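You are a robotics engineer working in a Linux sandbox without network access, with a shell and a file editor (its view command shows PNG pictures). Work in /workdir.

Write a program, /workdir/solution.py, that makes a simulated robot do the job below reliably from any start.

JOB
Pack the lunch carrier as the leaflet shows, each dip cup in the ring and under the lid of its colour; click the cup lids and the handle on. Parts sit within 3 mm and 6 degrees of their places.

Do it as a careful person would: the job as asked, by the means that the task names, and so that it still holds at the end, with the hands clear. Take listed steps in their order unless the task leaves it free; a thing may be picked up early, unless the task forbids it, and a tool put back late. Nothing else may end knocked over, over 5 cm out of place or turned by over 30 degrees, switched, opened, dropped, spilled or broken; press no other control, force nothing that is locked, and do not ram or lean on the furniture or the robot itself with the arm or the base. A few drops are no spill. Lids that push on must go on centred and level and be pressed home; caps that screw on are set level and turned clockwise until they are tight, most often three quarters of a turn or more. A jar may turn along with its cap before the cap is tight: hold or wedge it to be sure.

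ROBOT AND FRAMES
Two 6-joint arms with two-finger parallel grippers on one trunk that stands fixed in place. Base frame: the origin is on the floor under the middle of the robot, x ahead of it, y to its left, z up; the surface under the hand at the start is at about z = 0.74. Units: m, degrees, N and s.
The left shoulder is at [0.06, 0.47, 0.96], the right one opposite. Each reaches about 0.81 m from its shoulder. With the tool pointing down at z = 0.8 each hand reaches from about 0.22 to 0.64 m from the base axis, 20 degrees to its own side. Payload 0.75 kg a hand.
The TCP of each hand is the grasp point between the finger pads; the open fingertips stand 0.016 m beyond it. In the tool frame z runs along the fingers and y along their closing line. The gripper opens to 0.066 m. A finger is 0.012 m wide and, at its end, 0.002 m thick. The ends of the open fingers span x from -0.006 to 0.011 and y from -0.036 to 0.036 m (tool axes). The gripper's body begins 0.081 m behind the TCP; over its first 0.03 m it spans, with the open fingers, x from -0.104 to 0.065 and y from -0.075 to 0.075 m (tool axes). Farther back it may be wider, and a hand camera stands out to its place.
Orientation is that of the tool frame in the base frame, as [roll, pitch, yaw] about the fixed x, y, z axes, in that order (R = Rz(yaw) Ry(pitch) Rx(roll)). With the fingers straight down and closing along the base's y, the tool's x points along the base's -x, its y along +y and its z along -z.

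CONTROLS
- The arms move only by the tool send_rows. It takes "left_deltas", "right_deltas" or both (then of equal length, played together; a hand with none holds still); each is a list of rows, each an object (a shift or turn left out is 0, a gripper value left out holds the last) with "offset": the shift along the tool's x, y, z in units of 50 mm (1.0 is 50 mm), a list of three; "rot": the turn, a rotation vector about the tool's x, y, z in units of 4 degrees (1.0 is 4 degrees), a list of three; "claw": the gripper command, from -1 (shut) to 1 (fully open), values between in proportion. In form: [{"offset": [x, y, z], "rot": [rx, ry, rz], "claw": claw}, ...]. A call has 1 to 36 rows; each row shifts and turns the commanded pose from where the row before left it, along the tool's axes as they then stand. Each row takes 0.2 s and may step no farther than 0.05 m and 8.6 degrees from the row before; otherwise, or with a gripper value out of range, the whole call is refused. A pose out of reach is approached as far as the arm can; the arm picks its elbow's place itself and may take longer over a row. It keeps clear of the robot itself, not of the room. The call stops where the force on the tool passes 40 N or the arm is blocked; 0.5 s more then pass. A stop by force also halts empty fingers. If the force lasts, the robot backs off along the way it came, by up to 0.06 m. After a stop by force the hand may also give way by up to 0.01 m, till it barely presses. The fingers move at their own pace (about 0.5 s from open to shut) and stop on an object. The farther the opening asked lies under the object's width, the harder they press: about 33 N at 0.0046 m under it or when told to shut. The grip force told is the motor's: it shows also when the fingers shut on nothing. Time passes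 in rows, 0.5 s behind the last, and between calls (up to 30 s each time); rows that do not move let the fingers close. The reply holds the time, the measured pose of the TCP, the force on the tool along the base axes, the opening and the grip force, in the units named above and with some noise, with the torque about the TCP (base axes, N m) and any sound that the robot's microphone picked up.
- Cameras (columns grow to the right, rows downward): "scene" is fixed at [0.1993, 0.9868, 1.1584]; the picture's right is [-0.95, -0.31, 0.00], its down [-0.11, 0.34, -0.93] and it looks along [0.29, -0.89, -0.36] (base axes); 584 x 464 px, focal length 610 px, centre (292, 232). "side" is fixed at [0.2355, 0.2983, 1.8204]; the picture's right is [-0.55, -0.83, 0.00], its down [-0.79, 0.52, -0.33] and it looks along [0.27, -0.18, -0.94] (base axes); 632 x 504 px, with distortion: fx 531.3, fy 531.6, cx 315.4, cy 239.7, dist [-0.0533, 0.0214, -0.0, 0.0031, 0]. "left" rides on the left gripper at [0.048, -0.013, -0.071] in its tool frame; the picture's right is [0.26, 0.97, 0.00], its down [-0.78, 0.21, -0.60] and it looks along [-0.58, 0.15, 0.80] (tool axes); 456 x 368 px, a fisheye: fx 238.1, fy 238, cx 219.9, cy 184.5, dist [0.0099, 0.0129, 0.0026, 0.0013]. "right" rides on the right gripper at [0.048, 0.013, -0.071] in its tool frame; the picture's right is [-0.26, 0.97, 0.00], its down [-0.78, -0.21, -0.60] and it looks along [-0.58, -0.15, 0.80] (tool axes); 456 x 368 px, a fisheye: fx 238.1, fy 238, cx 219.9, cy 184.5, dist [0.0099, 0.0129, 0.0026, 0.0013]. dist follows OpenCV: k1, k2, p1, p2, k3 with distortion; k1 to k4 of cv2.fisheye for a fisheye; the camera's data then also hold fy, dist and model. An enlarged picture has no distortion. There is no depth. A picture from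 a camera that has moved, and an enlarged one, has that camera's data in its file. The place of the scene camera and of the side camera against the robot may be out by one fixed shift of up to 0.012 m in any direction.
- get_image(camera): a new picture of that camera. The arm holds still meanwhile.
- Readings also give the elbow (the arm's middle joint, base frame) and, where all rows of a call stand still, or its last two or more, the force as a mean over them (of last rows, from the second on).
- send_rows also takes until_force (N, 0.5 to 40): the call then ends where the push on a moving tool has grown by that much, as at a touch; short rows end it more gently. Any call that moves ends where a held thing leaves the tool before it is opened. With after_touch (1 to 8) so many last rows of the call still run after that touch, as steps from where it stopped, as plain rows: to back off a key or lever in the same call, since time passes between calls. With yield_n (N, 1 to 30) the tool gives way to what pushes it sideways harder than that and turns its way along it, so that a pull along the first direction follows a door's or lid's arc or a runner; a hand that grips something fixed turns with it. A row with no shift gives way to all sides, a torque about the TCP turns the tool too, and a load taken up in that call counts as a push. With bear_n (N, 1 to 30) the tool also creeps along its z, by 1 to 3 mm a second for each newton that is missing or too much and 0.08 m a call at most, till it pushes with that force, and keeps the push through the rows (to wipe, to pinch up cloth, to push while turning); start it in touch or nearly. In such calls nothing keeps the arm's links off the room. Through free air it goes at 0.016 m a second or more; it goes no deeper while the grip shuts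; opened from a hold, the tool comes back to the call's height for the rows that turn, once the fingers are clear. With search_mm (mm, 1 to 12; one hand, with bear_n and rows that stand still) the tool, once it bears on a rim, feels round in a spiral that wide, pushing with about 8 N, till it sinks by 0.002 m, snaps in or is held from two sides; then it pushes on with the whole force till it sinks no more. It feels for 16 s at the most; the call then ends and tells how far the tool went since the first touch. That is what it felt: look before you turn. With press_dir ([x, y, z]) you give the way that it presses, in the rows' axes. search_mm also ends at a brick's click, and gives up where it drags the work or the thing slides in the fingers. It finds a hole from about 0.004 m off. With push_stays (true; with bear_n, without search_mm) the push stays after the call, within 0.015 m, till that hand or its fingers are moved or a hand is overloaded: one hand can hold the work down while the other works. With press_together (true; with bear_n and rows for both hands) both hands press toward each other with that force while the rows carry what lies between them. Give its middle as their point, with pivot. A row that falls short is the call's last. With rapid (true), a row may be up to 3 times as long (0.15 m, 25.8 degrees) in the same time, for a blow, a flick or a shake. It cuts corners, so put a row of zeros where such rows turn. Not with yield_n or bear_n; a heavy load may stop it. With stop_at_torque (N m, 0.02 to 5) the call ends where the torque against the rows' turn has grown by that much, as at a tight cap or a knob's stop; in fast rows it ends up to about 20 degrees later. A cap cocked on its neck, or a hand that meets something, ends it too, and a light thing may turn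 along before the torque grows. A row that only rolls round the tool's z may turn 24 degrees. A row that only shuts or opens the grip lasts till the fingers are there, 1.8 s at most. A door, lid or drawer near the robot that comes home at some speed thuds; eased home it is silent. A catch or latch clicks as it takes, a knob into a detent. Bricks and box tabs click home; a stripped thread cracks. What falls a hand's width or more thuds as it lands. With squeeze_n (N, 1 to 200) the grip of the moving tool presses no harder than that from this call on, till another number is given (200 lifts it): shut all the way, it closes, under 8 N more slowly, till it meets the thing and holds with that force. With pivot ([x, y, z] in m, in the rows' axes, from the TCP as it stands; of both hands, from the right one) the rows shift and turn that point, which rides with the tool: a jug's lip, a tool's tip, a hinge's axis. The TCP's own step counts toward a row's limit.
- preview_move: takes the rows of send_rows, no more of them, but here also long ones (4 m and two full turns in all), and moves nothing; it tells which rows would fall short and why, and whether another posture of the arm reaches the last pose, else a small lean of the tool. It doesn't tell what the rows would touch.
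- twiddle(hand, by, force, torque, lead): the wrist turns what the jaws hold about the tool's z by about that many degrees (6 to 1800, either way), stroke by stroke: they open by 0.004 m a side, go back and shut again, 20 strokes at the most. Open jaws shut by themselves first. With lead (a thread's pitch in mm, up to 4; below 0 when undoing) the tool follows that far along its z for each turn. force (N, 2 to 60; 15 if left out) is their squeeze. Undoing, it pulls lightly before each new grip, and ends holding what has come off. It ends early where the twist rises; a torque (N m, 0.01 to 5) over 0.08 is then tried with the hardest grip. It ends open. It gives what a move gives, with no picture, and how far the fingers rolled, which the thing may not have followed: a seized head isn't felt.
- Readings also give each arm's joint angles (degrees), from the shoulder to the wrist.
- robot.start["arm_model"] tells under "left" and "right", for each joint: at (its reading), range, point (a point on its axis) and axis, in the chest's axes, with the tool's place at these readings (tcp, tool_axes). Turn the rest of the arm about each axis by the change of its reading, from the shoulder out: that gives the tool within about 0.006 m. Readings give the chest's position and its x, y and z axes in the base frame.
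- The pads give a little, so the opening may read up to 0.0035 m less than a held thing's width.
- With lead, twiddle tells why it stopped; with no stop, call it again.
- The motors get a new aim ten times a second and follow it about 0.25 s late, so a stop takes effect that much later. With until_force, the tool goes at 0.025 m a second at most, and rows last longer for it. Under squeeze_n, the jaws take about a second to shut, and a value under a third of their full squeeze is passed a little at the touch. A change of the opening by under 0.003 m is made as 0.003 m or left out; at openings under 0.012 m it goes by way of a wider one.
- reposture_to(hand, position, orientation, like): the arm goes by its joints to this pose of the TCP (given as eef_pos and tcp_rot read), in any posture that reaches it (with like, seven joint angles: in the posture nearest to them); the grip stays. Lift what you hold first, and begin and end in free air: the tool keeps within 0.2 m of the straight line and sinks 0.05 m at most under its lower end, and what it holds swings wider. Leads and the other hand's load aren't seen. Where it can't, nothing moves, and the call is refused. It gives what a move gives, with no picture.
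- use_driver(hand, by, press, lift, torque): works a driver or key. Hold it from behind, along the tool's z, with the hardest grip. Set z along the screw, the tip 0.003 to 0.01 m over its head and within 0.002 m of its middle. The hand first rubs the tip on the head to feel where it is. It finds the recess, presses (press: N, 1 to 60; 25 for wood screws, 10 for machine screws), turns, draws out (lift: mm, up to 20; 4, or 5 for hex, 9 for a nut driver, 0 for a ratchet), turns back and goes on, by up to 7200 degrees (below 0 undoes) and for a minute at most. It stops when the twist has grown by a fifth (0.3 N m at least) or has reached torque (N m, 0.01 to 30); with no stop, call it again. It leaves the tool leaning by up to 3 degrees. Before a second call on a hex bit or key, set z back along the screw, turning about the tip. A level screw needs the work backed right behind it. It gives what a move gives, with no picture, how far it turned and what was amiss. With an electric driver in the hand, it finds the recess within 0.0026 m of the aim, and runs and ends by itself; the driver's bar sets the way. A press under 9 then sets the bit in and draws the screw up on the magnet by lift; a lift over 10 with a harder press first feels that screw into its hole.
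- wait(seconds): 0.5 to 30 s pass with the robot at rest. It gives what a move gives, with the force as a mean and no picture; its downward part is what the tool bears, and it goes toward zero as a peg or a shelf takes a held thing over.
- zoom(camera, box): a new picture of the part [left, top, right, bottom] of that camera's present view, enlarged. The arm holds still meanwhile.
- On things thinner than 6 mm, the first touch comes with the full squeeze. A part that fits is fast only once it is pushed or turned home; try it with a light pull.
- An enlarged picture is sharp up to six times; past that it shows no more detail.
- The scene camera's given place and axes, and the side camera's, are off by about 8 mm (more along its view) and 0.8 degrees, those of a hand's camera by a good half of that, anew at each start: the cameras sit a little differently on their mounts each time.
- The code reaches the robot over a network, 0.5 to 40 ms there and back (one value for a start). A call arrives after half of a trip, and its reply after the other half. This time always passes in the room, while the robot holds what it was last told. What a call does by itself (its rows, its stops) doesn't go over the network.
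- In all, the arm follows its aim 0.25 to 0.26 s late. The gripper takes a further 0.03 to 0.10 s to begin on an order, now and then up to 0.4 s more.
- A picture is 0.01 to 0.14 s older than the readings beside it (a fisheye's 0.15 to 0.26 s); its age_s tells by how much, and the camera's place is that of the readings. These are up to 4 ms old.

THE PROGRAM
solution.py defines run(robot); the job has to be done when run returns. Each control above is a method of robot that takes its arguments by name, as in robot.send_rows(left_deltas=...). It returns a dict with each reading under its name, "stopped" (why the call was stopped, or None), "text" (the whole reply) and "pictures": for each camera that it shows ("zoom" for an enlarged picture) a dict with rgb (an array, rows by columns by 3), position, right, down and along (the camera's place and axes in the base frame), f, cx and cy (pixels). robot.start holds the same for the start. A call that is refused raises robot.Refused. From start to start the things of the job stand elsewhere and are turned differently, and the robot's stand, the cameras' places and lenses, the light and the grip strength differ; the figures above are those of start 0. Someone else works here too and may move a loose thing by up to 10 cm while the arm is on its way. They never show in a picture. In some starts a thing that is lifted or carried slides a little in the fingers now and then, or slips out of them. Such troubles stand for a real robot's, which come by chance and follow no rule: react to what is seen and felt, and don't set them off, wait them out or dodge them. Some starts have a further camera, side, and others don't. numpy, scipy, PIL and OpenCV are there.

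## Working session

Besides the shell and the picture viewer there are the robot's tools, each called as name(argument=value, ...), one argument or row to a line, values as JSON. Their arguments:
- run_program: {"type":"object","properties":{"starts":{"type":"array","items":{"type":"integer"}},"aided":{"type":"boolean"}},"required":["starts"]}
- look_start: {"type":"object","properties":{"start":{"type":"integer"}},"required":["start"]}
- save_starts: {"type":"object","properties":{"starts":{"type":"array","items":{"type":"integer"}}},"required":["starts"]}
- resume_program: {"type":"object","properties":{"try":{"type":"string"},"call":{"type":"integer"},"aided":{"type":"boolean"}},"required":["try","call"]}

Start 0 reads:
t: 0.0
left_eef_pos: [0.3582, 0.2168, 1.0698]
left_tcp_rot: [179.5, -0.6, 180.0]
left_wrist_force: [-0.8, 0.4, -0.5]
left_ft_torque: [-0.02, -0.02, 0.0]
left_finger_gap: 0.066
left_gripper_force: 0.0
left_joint angles: [40.4, 6.8, 0.0, 79.6, 0.0, 94.3, 40.3]
left_elbow: [0.1319, 0.409, 1.2508]
right_eef_pos: [0.334, -0.1178, 1.0361]
right_tcp_rot: [-179.5, -0.5, -179.8]
right_wrist_force: [0.3, 0.1, 0.3]
right_ft_torque: [0.04, -0.03, -0.01]
right_finger_gap: 0.066
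right_gripper_force: 0.0
right_joint angles: [52.1, 17.8, 0.0, 70.6, 0.1, 92.3, 51.9]
right_elbow: [0.1511, -0.353, 1.2269]
chest position: [0.0002, 0.0, 0.96]
chest axes: [[1.0, 0.0004, 0.0], [-0.0004, 1.0, 0.0], [0.0, 0.0, 1.0]]
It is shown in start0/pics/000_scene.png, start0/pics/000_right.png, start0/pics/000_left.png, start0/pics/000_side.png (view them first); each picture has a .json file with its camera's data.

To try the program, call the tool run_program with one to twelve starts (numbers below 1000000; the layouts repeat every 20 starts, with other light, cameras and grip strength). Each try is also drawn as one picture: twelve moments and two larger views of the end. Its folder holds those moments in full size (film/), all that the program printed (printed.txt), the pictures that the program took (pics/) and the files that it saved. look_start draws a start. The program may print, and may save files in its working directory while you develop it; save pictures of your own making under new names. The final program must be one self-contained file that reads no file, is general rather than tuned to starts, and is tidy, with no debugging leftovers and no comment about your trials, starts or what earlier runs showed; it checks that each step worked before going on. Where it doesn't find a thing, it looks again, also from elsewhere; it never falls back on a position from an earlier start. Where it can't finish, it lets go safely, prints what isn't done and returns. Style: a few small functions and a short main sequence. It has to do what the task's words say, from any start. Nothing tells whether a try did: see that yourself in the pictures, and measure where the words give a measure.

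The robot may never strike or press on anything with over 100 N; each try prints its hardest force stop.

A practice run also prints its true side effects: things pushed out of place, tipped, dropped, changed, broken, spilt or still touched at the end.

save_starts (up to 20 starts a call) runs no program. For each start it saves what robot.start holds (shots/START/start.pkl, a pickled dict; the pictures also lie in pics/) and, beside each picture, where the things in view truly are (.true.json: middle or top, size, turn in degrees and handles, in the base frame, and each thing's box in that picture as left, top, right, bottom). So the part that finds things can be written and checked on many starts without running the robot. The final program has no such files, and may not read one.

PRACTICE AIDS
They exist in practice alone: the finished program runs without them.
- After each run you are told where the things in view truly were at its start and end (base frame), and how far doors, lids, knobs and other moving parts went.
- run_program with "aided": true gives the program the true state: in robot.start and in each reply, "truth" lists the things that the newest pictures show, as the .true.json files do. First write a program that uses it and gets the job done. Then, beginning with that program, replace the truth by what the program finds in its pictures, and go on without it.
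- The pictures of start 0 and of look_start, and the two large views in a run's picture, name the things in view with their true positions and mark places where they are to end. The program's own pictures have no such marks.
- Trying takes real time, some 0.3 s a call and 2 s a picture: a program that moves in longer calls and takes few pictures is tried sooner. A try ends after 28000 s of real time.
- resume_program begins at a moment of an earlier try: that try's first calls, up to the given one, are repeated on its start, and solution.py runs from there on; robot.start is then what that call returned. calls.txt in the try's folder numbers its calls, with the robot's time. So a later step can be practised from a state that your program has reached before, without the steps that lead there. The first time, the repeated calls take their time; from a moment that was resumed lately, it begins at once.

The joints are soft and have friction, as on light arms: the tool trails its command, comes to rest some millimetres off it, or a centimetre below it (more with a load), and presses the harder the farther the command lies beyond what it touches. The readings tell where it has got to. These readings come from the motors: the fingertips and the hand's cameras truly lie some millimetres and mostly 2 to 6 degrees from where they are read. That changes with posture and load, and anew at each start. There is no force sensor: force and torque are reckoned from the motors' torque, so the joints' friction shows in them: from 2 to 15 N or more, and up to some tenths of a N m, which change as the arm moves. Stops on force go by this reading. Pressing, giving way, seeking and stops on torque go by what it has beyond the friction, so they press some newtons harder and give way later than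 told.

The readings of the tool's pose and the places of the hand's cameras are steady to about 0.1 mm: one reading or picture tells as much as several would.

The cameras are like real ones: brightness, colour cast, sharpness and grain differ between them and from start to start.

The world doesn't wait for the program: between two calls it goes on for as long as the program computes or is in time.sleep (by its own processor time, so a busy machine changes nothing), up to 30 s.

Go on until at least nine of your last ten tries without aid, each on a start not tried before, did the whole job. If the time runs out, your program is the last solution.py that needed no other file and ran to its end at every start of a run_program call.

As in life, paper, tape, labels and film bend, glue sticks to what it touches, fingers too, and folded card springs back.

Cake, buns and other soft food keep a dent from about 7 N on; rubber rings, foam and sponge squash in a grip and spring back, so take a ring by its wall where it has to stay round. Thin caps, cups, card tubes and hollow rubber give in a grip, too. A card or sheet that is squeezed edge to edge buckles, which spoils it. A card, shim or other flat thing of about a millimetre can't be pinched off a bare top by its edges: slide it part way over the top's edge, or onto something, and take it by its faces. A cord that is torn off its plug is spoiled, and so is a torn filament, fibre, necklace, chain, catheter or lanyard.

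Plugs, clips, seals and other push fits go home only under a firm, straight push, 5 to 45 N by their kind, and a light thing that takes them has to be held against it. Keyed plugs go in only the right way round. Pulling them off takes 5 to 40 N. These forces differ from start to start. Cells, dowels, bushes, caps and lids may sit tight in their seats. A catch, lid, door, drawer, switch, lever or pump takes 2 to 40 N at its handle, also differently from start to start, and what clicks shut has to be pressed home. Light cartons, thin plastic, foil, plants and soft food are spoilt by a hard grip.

```bash
cd /workdir; ls -laR . | head -60; cat start0/pics/*.json; nproc; python3 -V
```

```text
.:
total 16
drwxr-xr-x  4 agent agent 4096 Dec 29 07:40 .
drwxr-xr-x 22 root  root  4096 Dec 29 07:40 ..
drwxr-xr-x  2 agent agent 4096 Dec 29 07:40 pics
drwxr-xr-x  3 agent agent 4096 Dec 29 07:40 start0

./pics:
total 8
drwxr-xr-x 2 agent agent 4096 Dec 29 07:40 .
drwxr-xr-x 4 agent agent 4096 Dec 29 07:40 ..

./start0:
total 12
drwxr-xr-x 3 agent agent 4096 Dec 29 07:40 .
drwxr-xr-x 4 agent agent 4096 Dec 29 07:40 ..
drwxr-xr-x 2 agent agent 4096 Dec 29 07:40 pics

./start0/pics:
total 1372
drwxr-xr-x 2 agent agent   4096 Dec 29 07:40 .
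drwxr-xr-x 3 agent agent   4096 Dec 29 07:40 ..
-rw-r--r-- 1 agent agent    272 Jan  1  1970 000_left.json
-rw-r--r-- 1 agent agent 283283 Jan  1  1970 000_left.png
-rw-r--r-- 1 agent agent    275 Jan  1  1970 000_right.json
-rw-r--r-- 1 agent agent 241726 Jan  1  1970 000_right.png
-rw-r--r-- 1 agent agent    199 Jan  1  1970 000_scene.json
-rw-r--r-- 1 agent agent 402868 Jan  1  1970 000_scene.png
-rw-r--r-- 1 agent agent    275 Jan  1  1970 000_side.json
-rw-r--r-- 1 agent agent 441175 Jan  1  1970 000_side.png
{"position": [0.3109, 0.2025, 1.1405], "right": [-0.2538, 0.9672, 0.0102], "down": [0.7815, 0.1988, 0.5913], "along": [0.5699, 0.158, -0.8063], "f": 238.1, "cx": 219.9, "cy": 184.5, "fy": 238.0, "dist": [0.0099, 0.0129, 0.0026, 0.0013], "model": "fisheye", "age_s": 0.253}{"position": [0.2864, -0.1047, 1.1077], "right": [0.2544, 0.967, -0.0101], "down": [0.7805, -0.1991, 0.5926], "along": [0.5711, -0.1586, -0.8054], "f": 238.1, "cx": 219.9, "cy": 184.5, "fy": 238.0, "dist": [0.0099, 0.0129, 0.0026, 0.0013], "model": "fisheye", "age_s": 0.245}{"position": [0.1993, 0.9868, 1.1584], "right": [-0.9521, -0.3059, 0.0], "down": [-0.1094, 0.3405, -0.9339], "along": [0.2857, -0.8891, -0.3576], "f": 609.9, "cx": 292.0, "cy": 232.0, "age_s": 0.085}{"position": [0.2355, 0.2983, 1.8204], "right": [-0.5528, -0.8333, 0.0], "down": [-0.7871, 0.5222, -0.3283], "along": [0.2736, -0.1815, -0.9446], "f": 531.3, "cx": 315.4, "cy": 239.7, "fy": 531.6, "dist": [-0.0533, 0.0214, -0.0, 0.0031, 0], "model": "radial", "age_s": 0.073}2
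Python 3.13.15
```

View /workdir/start0/pics/000_scene.png

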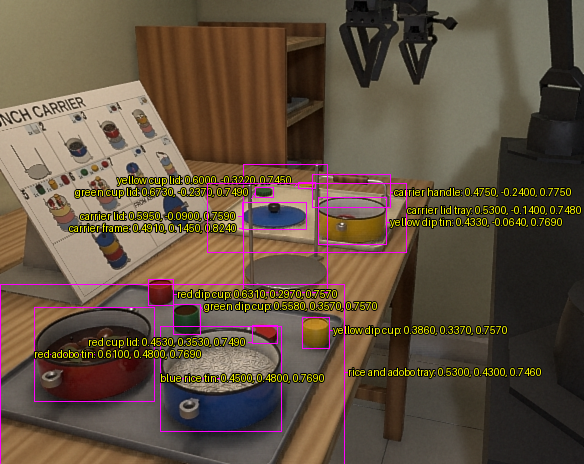

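View /workdir/start0/pics/000_side.png

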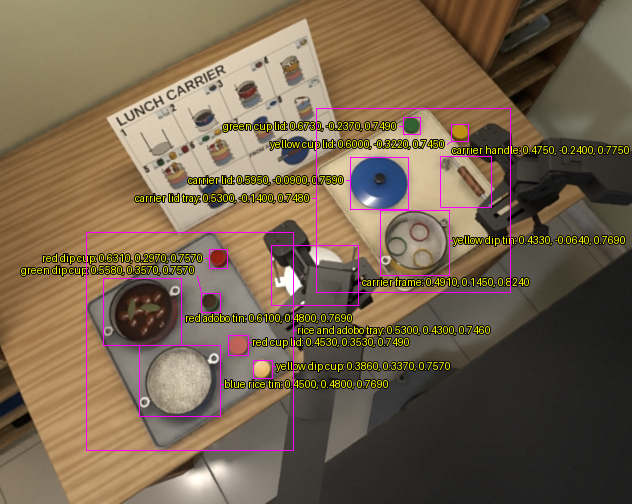

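View /workdir/start0/pics/000_left.png

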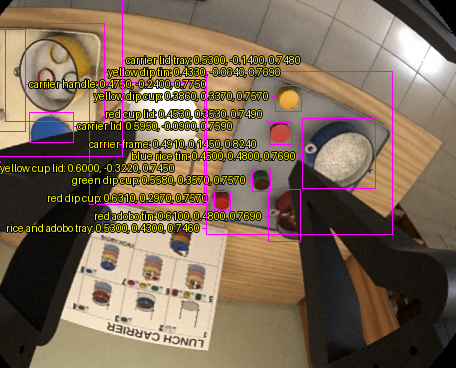

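View /workdir/start0/pics/000_right.png

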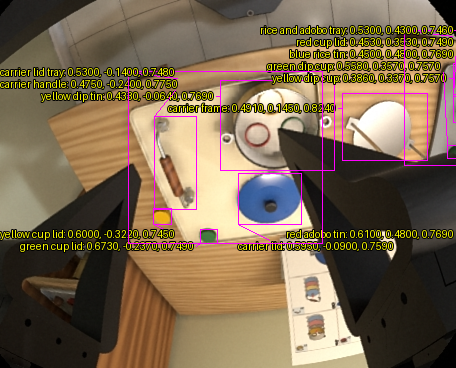

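save_starts(
  starts=[0,1,2,3,4,5,6,7,8,9,10,11,12,13,14,15,16,17,18,19],
)

```text
shots/0: start.pkl, pics/000_scene.true.json, pics/000_right.true.json, pics/000_left.true.json, pics/000_side.true.json
shots/1: start.pkl, pics/000_scene.true.json, pics/000_right.true.json, pics/000_left.true.json, pics/000_side.true.json
shots/2: start.pkl, pics/000_scene.true.json, pics/000_right.true.json, pics/000_left.true.json, pics/000_side.true.json
shots/3: start.pkl, pics/000_scene.true.json, pics/000_right.true.json, pics/000_left.true.json, pics/000_side.true.json
shots/4: start.pkl, pics/000_scene.true.json, pics/000_right.true.json, pics/000_left.true.json, pics/000_side.true.json
shots/5: start.pkl, pics/000_scene.true.json, pics/000_right.true.json, pics/000_left.true.json, pics/000_side.true.json
shots/6: start.pkl, pics/000_scene.true.json, pics/000_right.true.json, pics/000_left.true.json, pics/000_side.true.json
shots/7: start.pkl, pics/000_scene.true.json, pics/000_right.true.json, pics/000_left.true.json, pics/000_side.true.json
shots/8: start.pkl, pics/000_scene.true.json, pics/000_right.true.json, pics/000_left.true.json, pics/000_side.true.json
shots/9: start.pkl, pics/000_scene.true.json, pics/000_right.true.json, pics/000_left.true.json, pics/000_side.true.json
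shots/10: start.pkl, pics/000_scene.true.json, pics/000_right.true.json, pics/000_left.true.json, pics/000_side.true.json
shots/11: start.pkl, pics/000_scene.true.json, pics/000_right.true.json, pics/000_left.true.json, pics/000_side.true.json
shots/12: start.pkl, pics/000_scene.true.json, pics/000_right.true.json, pics/000_left.true.json, pics/000_side.true.json
shots/13: start.pkl, pics/000_scene.true.json, pics/000_right.true.json, pics/000_left.true.json, pics/000_side.true.json
shots/14: start.pkl, pics/000_scene.true.json, pics/000_right.true.json, pics/000_left.true.json, pics/000_side.true.json
shots/15: start.pkl, pics/000_scene.true.json, pics/000_right.true.json, pics/000_left.true.json, pics/000_side.true.json
shots/16: start.pkl, pics/000_scene.true.json, pics/000_right.true.json, pics/000_left.true.json, pics/000_side.true.json
shots/17: start.pkl, pics/000_scene.true.json, pics/000_right.true.json, pics/000_left.true.json, pics/000_side.true.json
shots/18: start.pkl, pics/000_scene.true.json, pics/000_right.true.json, pics/000_left.true.json, pics/000_side.true.json
shots/19: start.pkl, pics/000_scene.true.json, pics/000_right.true.json, pics/000_left.true.json, pics/000_side.true.json
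```

```bash
cd /workdir; cat > solution.py <<'E'
def run(robot):
    s = robot.start
    for k,v in s.items():
        if k!='pictures': print(k, v)
    print(dir(robot))
    r=robot.zoom(camera='side', box=[100,10,340,240])
    print(r['text'])
    robot.zoom(camera='scene', box=[0,70,220,310])
    robot.zoom(camera='left', box=[60,190,240,360])
    robot.zoom(camera='side', box=[120,100,230,190])
    robot.zoom(camera='side', box=[200,50,310,140])
    robot.zoom(camera='side', box=[150,150,260,240])
    robot.zoom(camera='side', box=[230,100,340,190])
    robot.zoom(camera='scene', box=[230,150,400,300])
    robot.zoom(camera='scene', box=[300,160,400,250])
    robot.zoom(camera='scene', box=[130,270,340,440])
    robot.zoom(camera='side', box=[390,110,500,220])
    robot.zoom(camera='side', box=[360,190,470,290])
E
```

```text
(no output)
```

run_program(
  starts=[0],
  aided=true,
)

```text
start 0: the program ran to its end; ended at 0 s after 12 calls; force stops 0; side effects: none; picture: runs/002_start0/film.png
truly, at the start (base frame, m): carrier frame middle [0.491, 0.145, 0.824], turned -113.0 degrees; blue rice tin middle [0.45, 0.48, 0.769], turned -90.0 degrees; red adobo tin middle [0.61, 0.48, 0.769], turned -90.0 degrees; yellow dip tin middle [0.433, -0.064, 0.769], turned 90.0 degrees; red dip cup middle [0.631, 0.297, 0.757], turned 140.0 degrees; yellow dip cup middle [0.386, 0.337, 0.757], turned 89.0 degrees; green dip cup middle [0.558, 0.357, 0.757], turned 140.0 degrees; carrier lid middle [0.595, -0.09, 0.759], turned 1.0 degrees; red cup lid middle [0.453, 0.353, 0.749], turned 71.0 degrees; yellow cup lid middle [0.6, -0.322, 0.745], turned 6.0 degrees; green cup lid middle [0.673, -0.237, 0.749], turned -16.0 degrees; carrier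 handle middle [0.475, -0.24, 0.775], turned 0.0 degrees; carrier lid tray middle [0.53, -0.14, 0.748], turned -90.0 degrees; rice and adobo tray middle [0.53, 0.43, 0.746], turned -90.0 degrees
truly, at the end (base frame, m): carrier frame middle [0.491, 0.145, 0.824], turned -113.0 degrees; blue rice tin middle [0.45, 0.48, 0.769], turned -90.0 degrees; red adobo tin middle [0.61, 0.48, 0.769], turned -90.0 degrees; yellow dip tin middle [0.433, -0.064, 0.769], turned 90.0 degrees; red dip cup middle [0.631, 0.297, 0.757], turned 140.0 degrees; yellow dip cup middle [0.386, 0.337, 0.757], turned 89.0 degrees; green dip cup middle [0.558, 0.357, 0.757], turned 140.0 degrees; carrier lid middle [0.595, -0.09, 0.759], turned 1.0 degrees; red cup lid middle [0.453, 0.353, 0.749], turned 71.0 degrees; yellow cup lid middle [0.6, -0.322, 0.745], turned 6.0 degrees; green cup lid middle [0.673, -0.237, 0.749], turned -16.0 degrees; carrier handle middle [0.475, -0.24, 0.775], turned 0.0 degrees; carrier lid tray middle [0.53, -0.14, 0.748], turned -90.0 degrees; rice and adobo tray middle [0.53, 0.43, 0.746], turned -90.0 degrees
[0.673, -0.237, 0.749], 'size': [0.04, 0.04, 0.011], 'yaw': -16.0, 'tilt': 0, 'foot_top_z': [0.744, 0.755]}, {'name': 'carrier handle', 'centre': [0.475, -0.24, 0.775], 'size': [0.17, 0.019, 0.062], 'yaw': 0.0, 'tilt': 0, 'foot_top_z': [0.744, 0.805]}, {'name': 'carrier lid tray', 'centre': [0.53, -0.14, 0.748], 'size': [0.31, 0.34, 0.016], 'yaw': -90.0, 'tilt': 0, 'foot_top_z': [0.74, 0.756]}, {'name': 'rice and adobo tray', 'centre': [0.53, 0.43, 0.746], 'size': [0.31, 0.34, 0.013], 'yaw': -90.0, 'tilt': 0, 'foot_top_z': [0.74, 0.753]}]
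arm_model {'left': {'at': [40.36, 6.81, 0.0, 79.61, 0.03, 94.35, 40.27], 'range': [[-175.0, 175.0], [-104.0, 70.0], [0.0, 0.0], [2.0, 178.0], [-175.0, 175.0], [-105.0, 126.0], [-175.0, 175.0]], 'point': [[0.06, 0.47, -0.048], [0.06, 0.47, 0.0], [0.06, 0.47, 0.0], [0.1321, 0.4087, 0.2908], [0.2842, 0.2794, 0.3033], [0.3603, 0.2148, 0.3096], [0.3592, 0.2157, 0.2048]], 'axis': [[0.0, 0.0, -1.0], [0.6476, 0.762, 0.0], [0.0, 0.0, 0.0], [0.6476, 0.762, 0.0], [-0.7605, 0.6463, -0.0625], [0.6476, 0.762, -0.0005], [0.0105, -0.0083, 0.9999]], 'slides': [False, False, False, False, False, False, False], 'tcp': [0.3583, 0.2164, 0.1098], 'tool_axes': [[-1.0, 0.0009, 0.0097], [0.0009, 1.0, 0.0083], [-0.0097, 0.0083, -0.9999]]}, 'right': {'at': [52.07, 17.79, 0.0, 70.61, 0.11, 92.3, 51.87], 'range': [[-175.0, 175.0], [-104.0, 70.0], [0.0, 0.0], [2.0, 178.0], [-175.0, 175.0], [-105.0, 126.0], [-175.0, 175.0]], 'point': [[0.06, -0.47, -0.0481], [0.06, -0.47, 0.0], [0.06, -0.47, 0.0], [0.1512, -0.353, 0.2675], [0.2741, -0.1953, 0.273], [0.3355, -0.1164, 0.2758], [0.3346, -0.1173, 0.1711]], 'axis': [[0.0, 0.0, 1.0], [-0.7888, 0.6147, 0.0], [0.0, 0.0, 0.0], [-0.7888, 0.6147, 0.0], [0.6145, 0.7885, 0.028], [-0.7888, 0.6147, 0.0018], [-0.0089, -0.0085, -0.9999]], 'slides': [False, False, False, False, False, False, False], 'tcp': [0.3338, -0.1181, 0.0761], 'tool_axes': [[-1.0, -0.0027, 0.0081], [-0.0028, 1.0, -0.0084], [-0.0081, -0.0085, -0.9999]]}}
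['Refused', '__class__', '__delattr__', '__dict__', '__dir__', '__doc__', '__eq__', '__firstlineno__', '__format__', '__ge__', '__getattr__', '__getattribute__', '__getstate__', '__gt__', '__hash__', '__init__', '__init_subclass__', '__le__', '__lt__', '__module__', '__ne__', '__new__', '__reduce__', '__reduce_ex__', '__repr__', '__setattr__', '__sizeof__', '__static_attributes__', '__str__', '__subclasshook__', '__weakref__', '_answer', '_n', 'start']
2.15 times; it has an f, cx and cy of its own
```

```bash
cd /workdir; ls -R runs/002_start0; cat runs/002_start0/printed.txt | cut -c1-5000; cat runs/002_start0/calls.txt; cat shots/0/pics/000_side.true.json; ls shots/*/pics | grep -c side.png
```

```text
runs/002_start0:
calls.txt
film
film.png
pics
printed.txt
solution.py

runs/002_start0/film:
00_0s.png
01_0s.png
02_0s.png
03_0s.png
04_0s.png
05_0s.png
06_0s.png
07_0s.png
08_0s.png
09_0s.png
10_0s.png
11_0s.png

runs/002_start0/pics:
000_left.json
000_left.png
000_right.json
000_right.png
000_scene.json
000_scene.png
000_side.json
000_side.png
001_zoom.json
001_zoom.png
002_zoom.json
002_zoom.png
003_zoom.json
003_zoom.png
004_zoom.json
004_zoom.png
005_zoom.json
005_zoom.png
006_zoom.json
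006_zoom.png
007_zoom.json
007_zoom.png
008_zoom.json
008_zoom.png
009_zoom.json
009_zoom.png
010_zoom.json
010_zoom.png
011_zoom.json
011_zoom.png
012_zoom.json
012_zoom.png
stopped None
text t: 0.0
left_eef_pos: [0.3582, 0.2168, 1.0698]
left_tcp_rot: [179.5, -0.6, 180.0]
left_wrist_force: [-0.8, 0.4, -0.5]
left_ft_torque: [-0.02, -0.02, 0.0]
left_finger_gap: 0.066
left_gripper_force: 0.0
left_joint angles: [40.4, 6.8, 0.0, 79.6, 0.0, 94.3, 40.3]
left_elbow: [0.1319, 0.409, 1.2508]
right_eef_pos: [0.334, -0.1178, 1.0361]
right_tcp_rot: [-179.5, -0.5, -179.8]
right_wrist_force: [0.3, 0.1, 0.3]
right_ft_torque: [0.04, -0.03, -0.01]
right_finger_gap: 0.066
right_gripper_force: 0.0
right_joint angles: [52.1, 17.8, 0.0, 70.6, 0.1, 92.3, 51.9]
right_elbow: [0.1511, -0.353, 1.2269]
chest position: [0.0002, 0.0, 0.96]
chest axes: [[1.0, 0.0004, 0.0], [-0.0004, 1.0, 0.0], [0.0, 0.0, 1.0]]
t 0.0
left_eef_pos [0.3582, 0.2168, 1.0698]
left_tcp_rot [179.5, -0.6, 180.0]
left_wrist_force [-0.8, 0.4, -0.5]
left_ft_torque [-0.02, -0.02, 0.0]
left_finger_gap 0.066
left_gripper_force 0.0
left_joint angles [40.4, 6.8, 0.0, 79.6, 0.0, 94.3, 40.3]
left_elbow [0.1319, 0.409, 1.2508]
right_eef_pos [0.334, -0.1178, 1.0361]
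right_tcp_rot [-179.5, -0.5, -179.8]
right_wrist_force [0.3, 0.1, 0.3]
right_ft_torque [0.04, -0.03, -0.01]
right_finger_gap 0.066
right_gripper_force 0.0
right_joint angles [52.1, 17.8, 0.0, 70.6, 0.1, 92.3, 51.9]
right_elbow [0.1511, -0.353, 1.2269]
chest position [0.0002, 0.0, 0.96]
chest axes [[1.0, 0.0004, 0.0], [-0.0004, 1.0, 0.0], [0.0, 0.0, 1.0]]
truth [{'name': 'carrier frame', 'centre': [0.491, 0.145, 0.824], 'size': [0.17, 0.132, 0.168], 'yaw': -113.0, 'tilt': 0, 'foot_top_z': [0.74, 0.908]}, {'name': 'blue rice tin', 'centre': [0.45, 0.48, 0.769], 'size': [0.171, 0.128, 0.05], 'yaw': -90.0, 'tilt': 0, 'foot_top_z': [0.744, 0.794]}, {'name': 'red adobo tin', 'centre': [0.61, 0.48, 0.769], 'size': [0.171, 0.128, 0.05], 'yaw': -90.0, 'tilt': 0, 'foot_top_z': [0.744, 0.794]}, {'name': 'yellow dip tin', 'centre': [0.433, -0.064, 0.769], 'size': [0.171, 0.128, 0.05], 'yaw': 90.0, 'tilt': 0, 'foot_top_z': [0.744, 0.794]}, {'name': 'red dip cup', 'centre': [0.631, 0.297, 0.757], 'size': [0.034, 0.034, 0.027], 'yaw': 140.0, 'tilt': 0, 'foot_top_z': [0.744, 0.771]}, {'name': 'yellow dip cup', 'centre': [0.386, 0.337, 0.757], 'size': [0.034, 0.034, 0.027], 'yaw': 89.0, 'tilt': 0, 'foot_top_z': [0.744, 0.771]}, {'name': 'green dip cup', 'centre': [0.558, 0.357, 0.757], 'size': [0.034, 0.034, 0.027], 'yaw': 140.0, 'tilt': 0, 'foot_top_z': [0.744, 0.771]}, {'name': 'carrier lid', 'centre': [0.595, -0.09, 0.759], 'size': [0.128, 0.128, 0.031], 'yaw': 1.0, 'tilt': 0, 'foot_top_z': [0.744, 0.775]}, {'name': 'red cup lid', 'centre': [0.453, 0.353, 0.749], 'size': [0.04, 0.04, 0.011], 'yaw': 71.0, 'tilt': 0, 'foot_top_z': [0.744, 0.755]}, {'name': 'yellow cup lid', 'centre': [0.6, -0.322, 0.745], 'size': [0.04, 0.04, 0.011], 'yaw': 6.0, 'tilt': 0, 'foot_top_z': [0.74, 0.751]},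 {'name': 'green cup lid', 'centre': [0.673, -0.237, 0.749], 'size': [0.04, 0.04, 0.011], 'yaw': -16.0, 'tilt': 0, 'foot_top_z': [0.744, 0.755]}, {'name': 'carrier handle', 'centre': [0.475, -0.24, 0.775], 'size': [0.17, 0.019, 0.062], 'yaw': 0.0, 'tilt': 0, 'foot_top_z': [0.744, 0.805]}, {'name': 'carrier lid tray', 'centre': [0.53, -0.14, 0.748], 'size': [0.31, 0.34, 0.016], 'yaw': -90.0, 'tilt': 0, 'foot_top_z': [0.74, 0.756]}, {'name': 'rice and adobo tray', 'centre': [0.53, 0.43, 0.746], 'size': [0.31, 0.34, 0.013], 'yaw': -90.0, 'tilt': 0, 'foot_top_z': [0.74, 0.753]}]
arm_model {'left': {'at': [40.36, 6.81, 0.0, 79.61, 0.03, 94.35, 40.27], 'range': [[-175.0, 175.0], [-104.0, 70.0], [0.0, 0.0], [2.0, 178.0], [-175.0, 175.0], [-105.0, 126.0], [-175.0, 175.0]], 'point': [[0.06, 0.47, -0.048], [0.06, 0.47, 0.0], [0.06, 0.47, 0.0], [0.1321, 0.4087, 0.2908], [0.2842, 0.2794, 0.3033], [0.3603, 0.2148, 0.3096], [0.3592, 0.2157, 0.2048]], 'axis': [[0.0, 0.0, -1.0], [0.6476, 0.762, 0.0], [0.0, 0.0, 0.0], [0.6476, 0.762, 0.0], [-0.7605, 0.6463, -0.0625], [0.6476, 0.762, -0.0005], [0.0105, -0.0083, 0.9999]], 'slides': [False, False, False, False, False, False, False], 'tcp': [0.3583, 0.2164, 0.1098], 'tool_axes': [[-1.0, 0.0009, 0.0097], [0.0009, 1.0, 0.0083], [-0.0097, 0.0083, -0.9999]]}, 'right': {'at': [52.07, 17.79, 0.0, 70.61, 0.11, 92.3, 51.87], 'range': [[-175.0, 175.0], [-104.0, 70.0], [0.0, 0.0], [2.0, 178.0], [-175.0, 175.0], [-105.0, 126.0], [-175.0, 175.0]], 'point': [[0.06, -0.47, -0.0481], [0.06, -0.47, 0.0], [0.06, -0.47, 0.0], [0.1512, -0.353, 0.2675], [0.2741, -0.1953, 0.273], [0.3355, -0.1164, 0.2758], [0.3346, -0.1173, 0.1711]], 'axis': [[0.0, 0.0, 1.0], [-0.7888, 0.6147, 0.0], [0.0, 0.0, 0.0], [-0.7888, 0.6147, 0.0], [0.6145, 0.7885, 0.028], [-0.7888, 0.6147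, 0.0018], [-0.0089, -0.0085, -0.9999]], 'slides': [False, False, False, False, False, False, False], 'tcp': [0.3338, -0.1181, 0.0761], 'tool_axes': [[-1.0, -0.0027, 0.0081], [-0.0028, 1.0, -0.0084], [-0.0081, -0.0085, -0.9999]]}}
['Refused', '__class__', '__delattr__', '__dict__', '__dir__', '__doc__', '__eq__', '__firstlineno__', '__format__', '__ge__', '__getattr__', '__getattribute__', '__getstate__', '__gt__', '__hash__', '__init__', '__init_subclass__', '__le__', '__lt__', '__module__', '__ne__', '__new__', '__reduce__', '__reduce_ex__', '__repr__', '__setattr__', '__sizeof__', '__static_attributes__', '__str__', '__subclasshook__', '__weakref__', '_answer', '_n', 'start']
2.15 times; it has an f, cx and cy of its own
1 0.1 s zoom
2 0.1 s zoom
3 0.1 s zoom
4 0.2 s zoom
5 0.2 s zoom
6 0.2 s zoom
7 0.3 s zoom
8 0.3 s zoom
9 0.4 s zoom
10 0.4 s zoom
11 0.4 s zoom
12 0.5 s zoom
{"time_s": 0.0, "things": [{"name": "carrier frame", "centre": [0.491, 0.145, 0.824], "size": [0.17, 0.132, 0.168], "yaw": -113.0, "tilt": 0, "foot_top_z": [0.74, 0.908], "box": [271, 245, 358, 305]}, {"name": "blue rice tin", "centre": [0.45, 0.48, 0.769], "size": [0.171, 0.128, 0.05], "yaw": -90.0, "tilt": 0, "foot_top_z": [0.744, 0.794], "box": [139, 345, 220, 416]}, {"name": "red adobo tin", "centre": [0.61, 0.48, 0.769], "size": [0.171, 0.128, 0.05], "yaw": -90.0, "tilt": 0, "foot_top_z": [0.744, 0.794], "box": [103, 278, 181, 345]}, {"name": "yellow dip tin", "centre": [0.433, -0.064, 0.769], "size": [0.171, 0.128, 0.05], "yaw": 90.0, "tilt": 0, "foot_top_z": [0.744, 0.794], "box": [380, 210, 449, 275]}, {"name": "red dip cup", "centre": [0.631, 0.297, 0.757], "size": [0.034, 0.034, 0.027], "yaw": 140.0, "tilt": 0, "foot_top_z": [0.744, 0.771], "box": [209, 249, 227, 268]}, {"name": "yellow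 dip cup", "centre": [0.386, 0.337, 0.757], "size": [0.034, 0.034, 0.027], "yaw": 89.0, "tilt": 0, "foot_top_z": [0.744, 0.771], "box": [253, 360, 272, 378]}, {"name": "green dip cup", "centre": [0.558, 0.357, 0.757], "size": [0.034, 0.034, 0.027], "yaw": 140.0, "tilt": 0, "foot_top_z": [0.744, 0.771], "box": [201, 293, 220, 312]}, {"name": "carrier lid", "centre": [0.595, -0.09, 0.759], "size": [0.128, 0.128, 0.031], "yaw": 1.0, "tilt": 0, "foot_top_z": [0.744, 0.775], "box": [350, 157, 408, 209]}, {"name": "red cup lid", "centre": [0.453, 0.353, 0.749], "size": [0.04, 0.04, 0.011], "yaw": 71.0, "tilt": 0, "foot_top_z": [0.744, 0.755], "box": [228, 335, 248, 355]}, {"name": "yellow cup lid", "centre": [0.6, -0.322, 0.745], "size": [0.04, 0.04, 0.011], "yaw": 6.0, "tilt": 0, "foot_top_z": [0.74, 0.751], "box": [451, 124, 468, 141]}, {"name": "green cup lid", "centre": [0.673, -0.237, 0.749], "size": [0.04, 0.04, 0.011], "yaw": -16.0, "tilt": 0, "foot_top_z": [0.744, 0.755], "box": [403, 117, 420, 134]}, {"name": "carrier handle", "centre": [0.475, -0.24, 0.775], "size": [0.17, 0.019, 0.062], "yaw": 0.0, "tilt": 0, "foot_top_z": [0.744, 0.805], "box": [440, 156, 491, 207]}, {"name": "carrier lid tray", "centre": [0.53, -0.14, 0.748], "size": [0.31, 0.34, 0.016], "yaw": -90.0, "tilt": 0, "foot_top_z": [0.74, 0.756], "box": [316, 108, 510, 292]}, {"name": "rice and adobo tray", "centre": [0.53, 0.43, 0.746], "size": [0.31, 0.34, 0.013], "yaw": -90.0, "tilt": 0, "foot_top_z": [0.74, 0.753], "box": [86, 232, 293, 450]}]}20
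```

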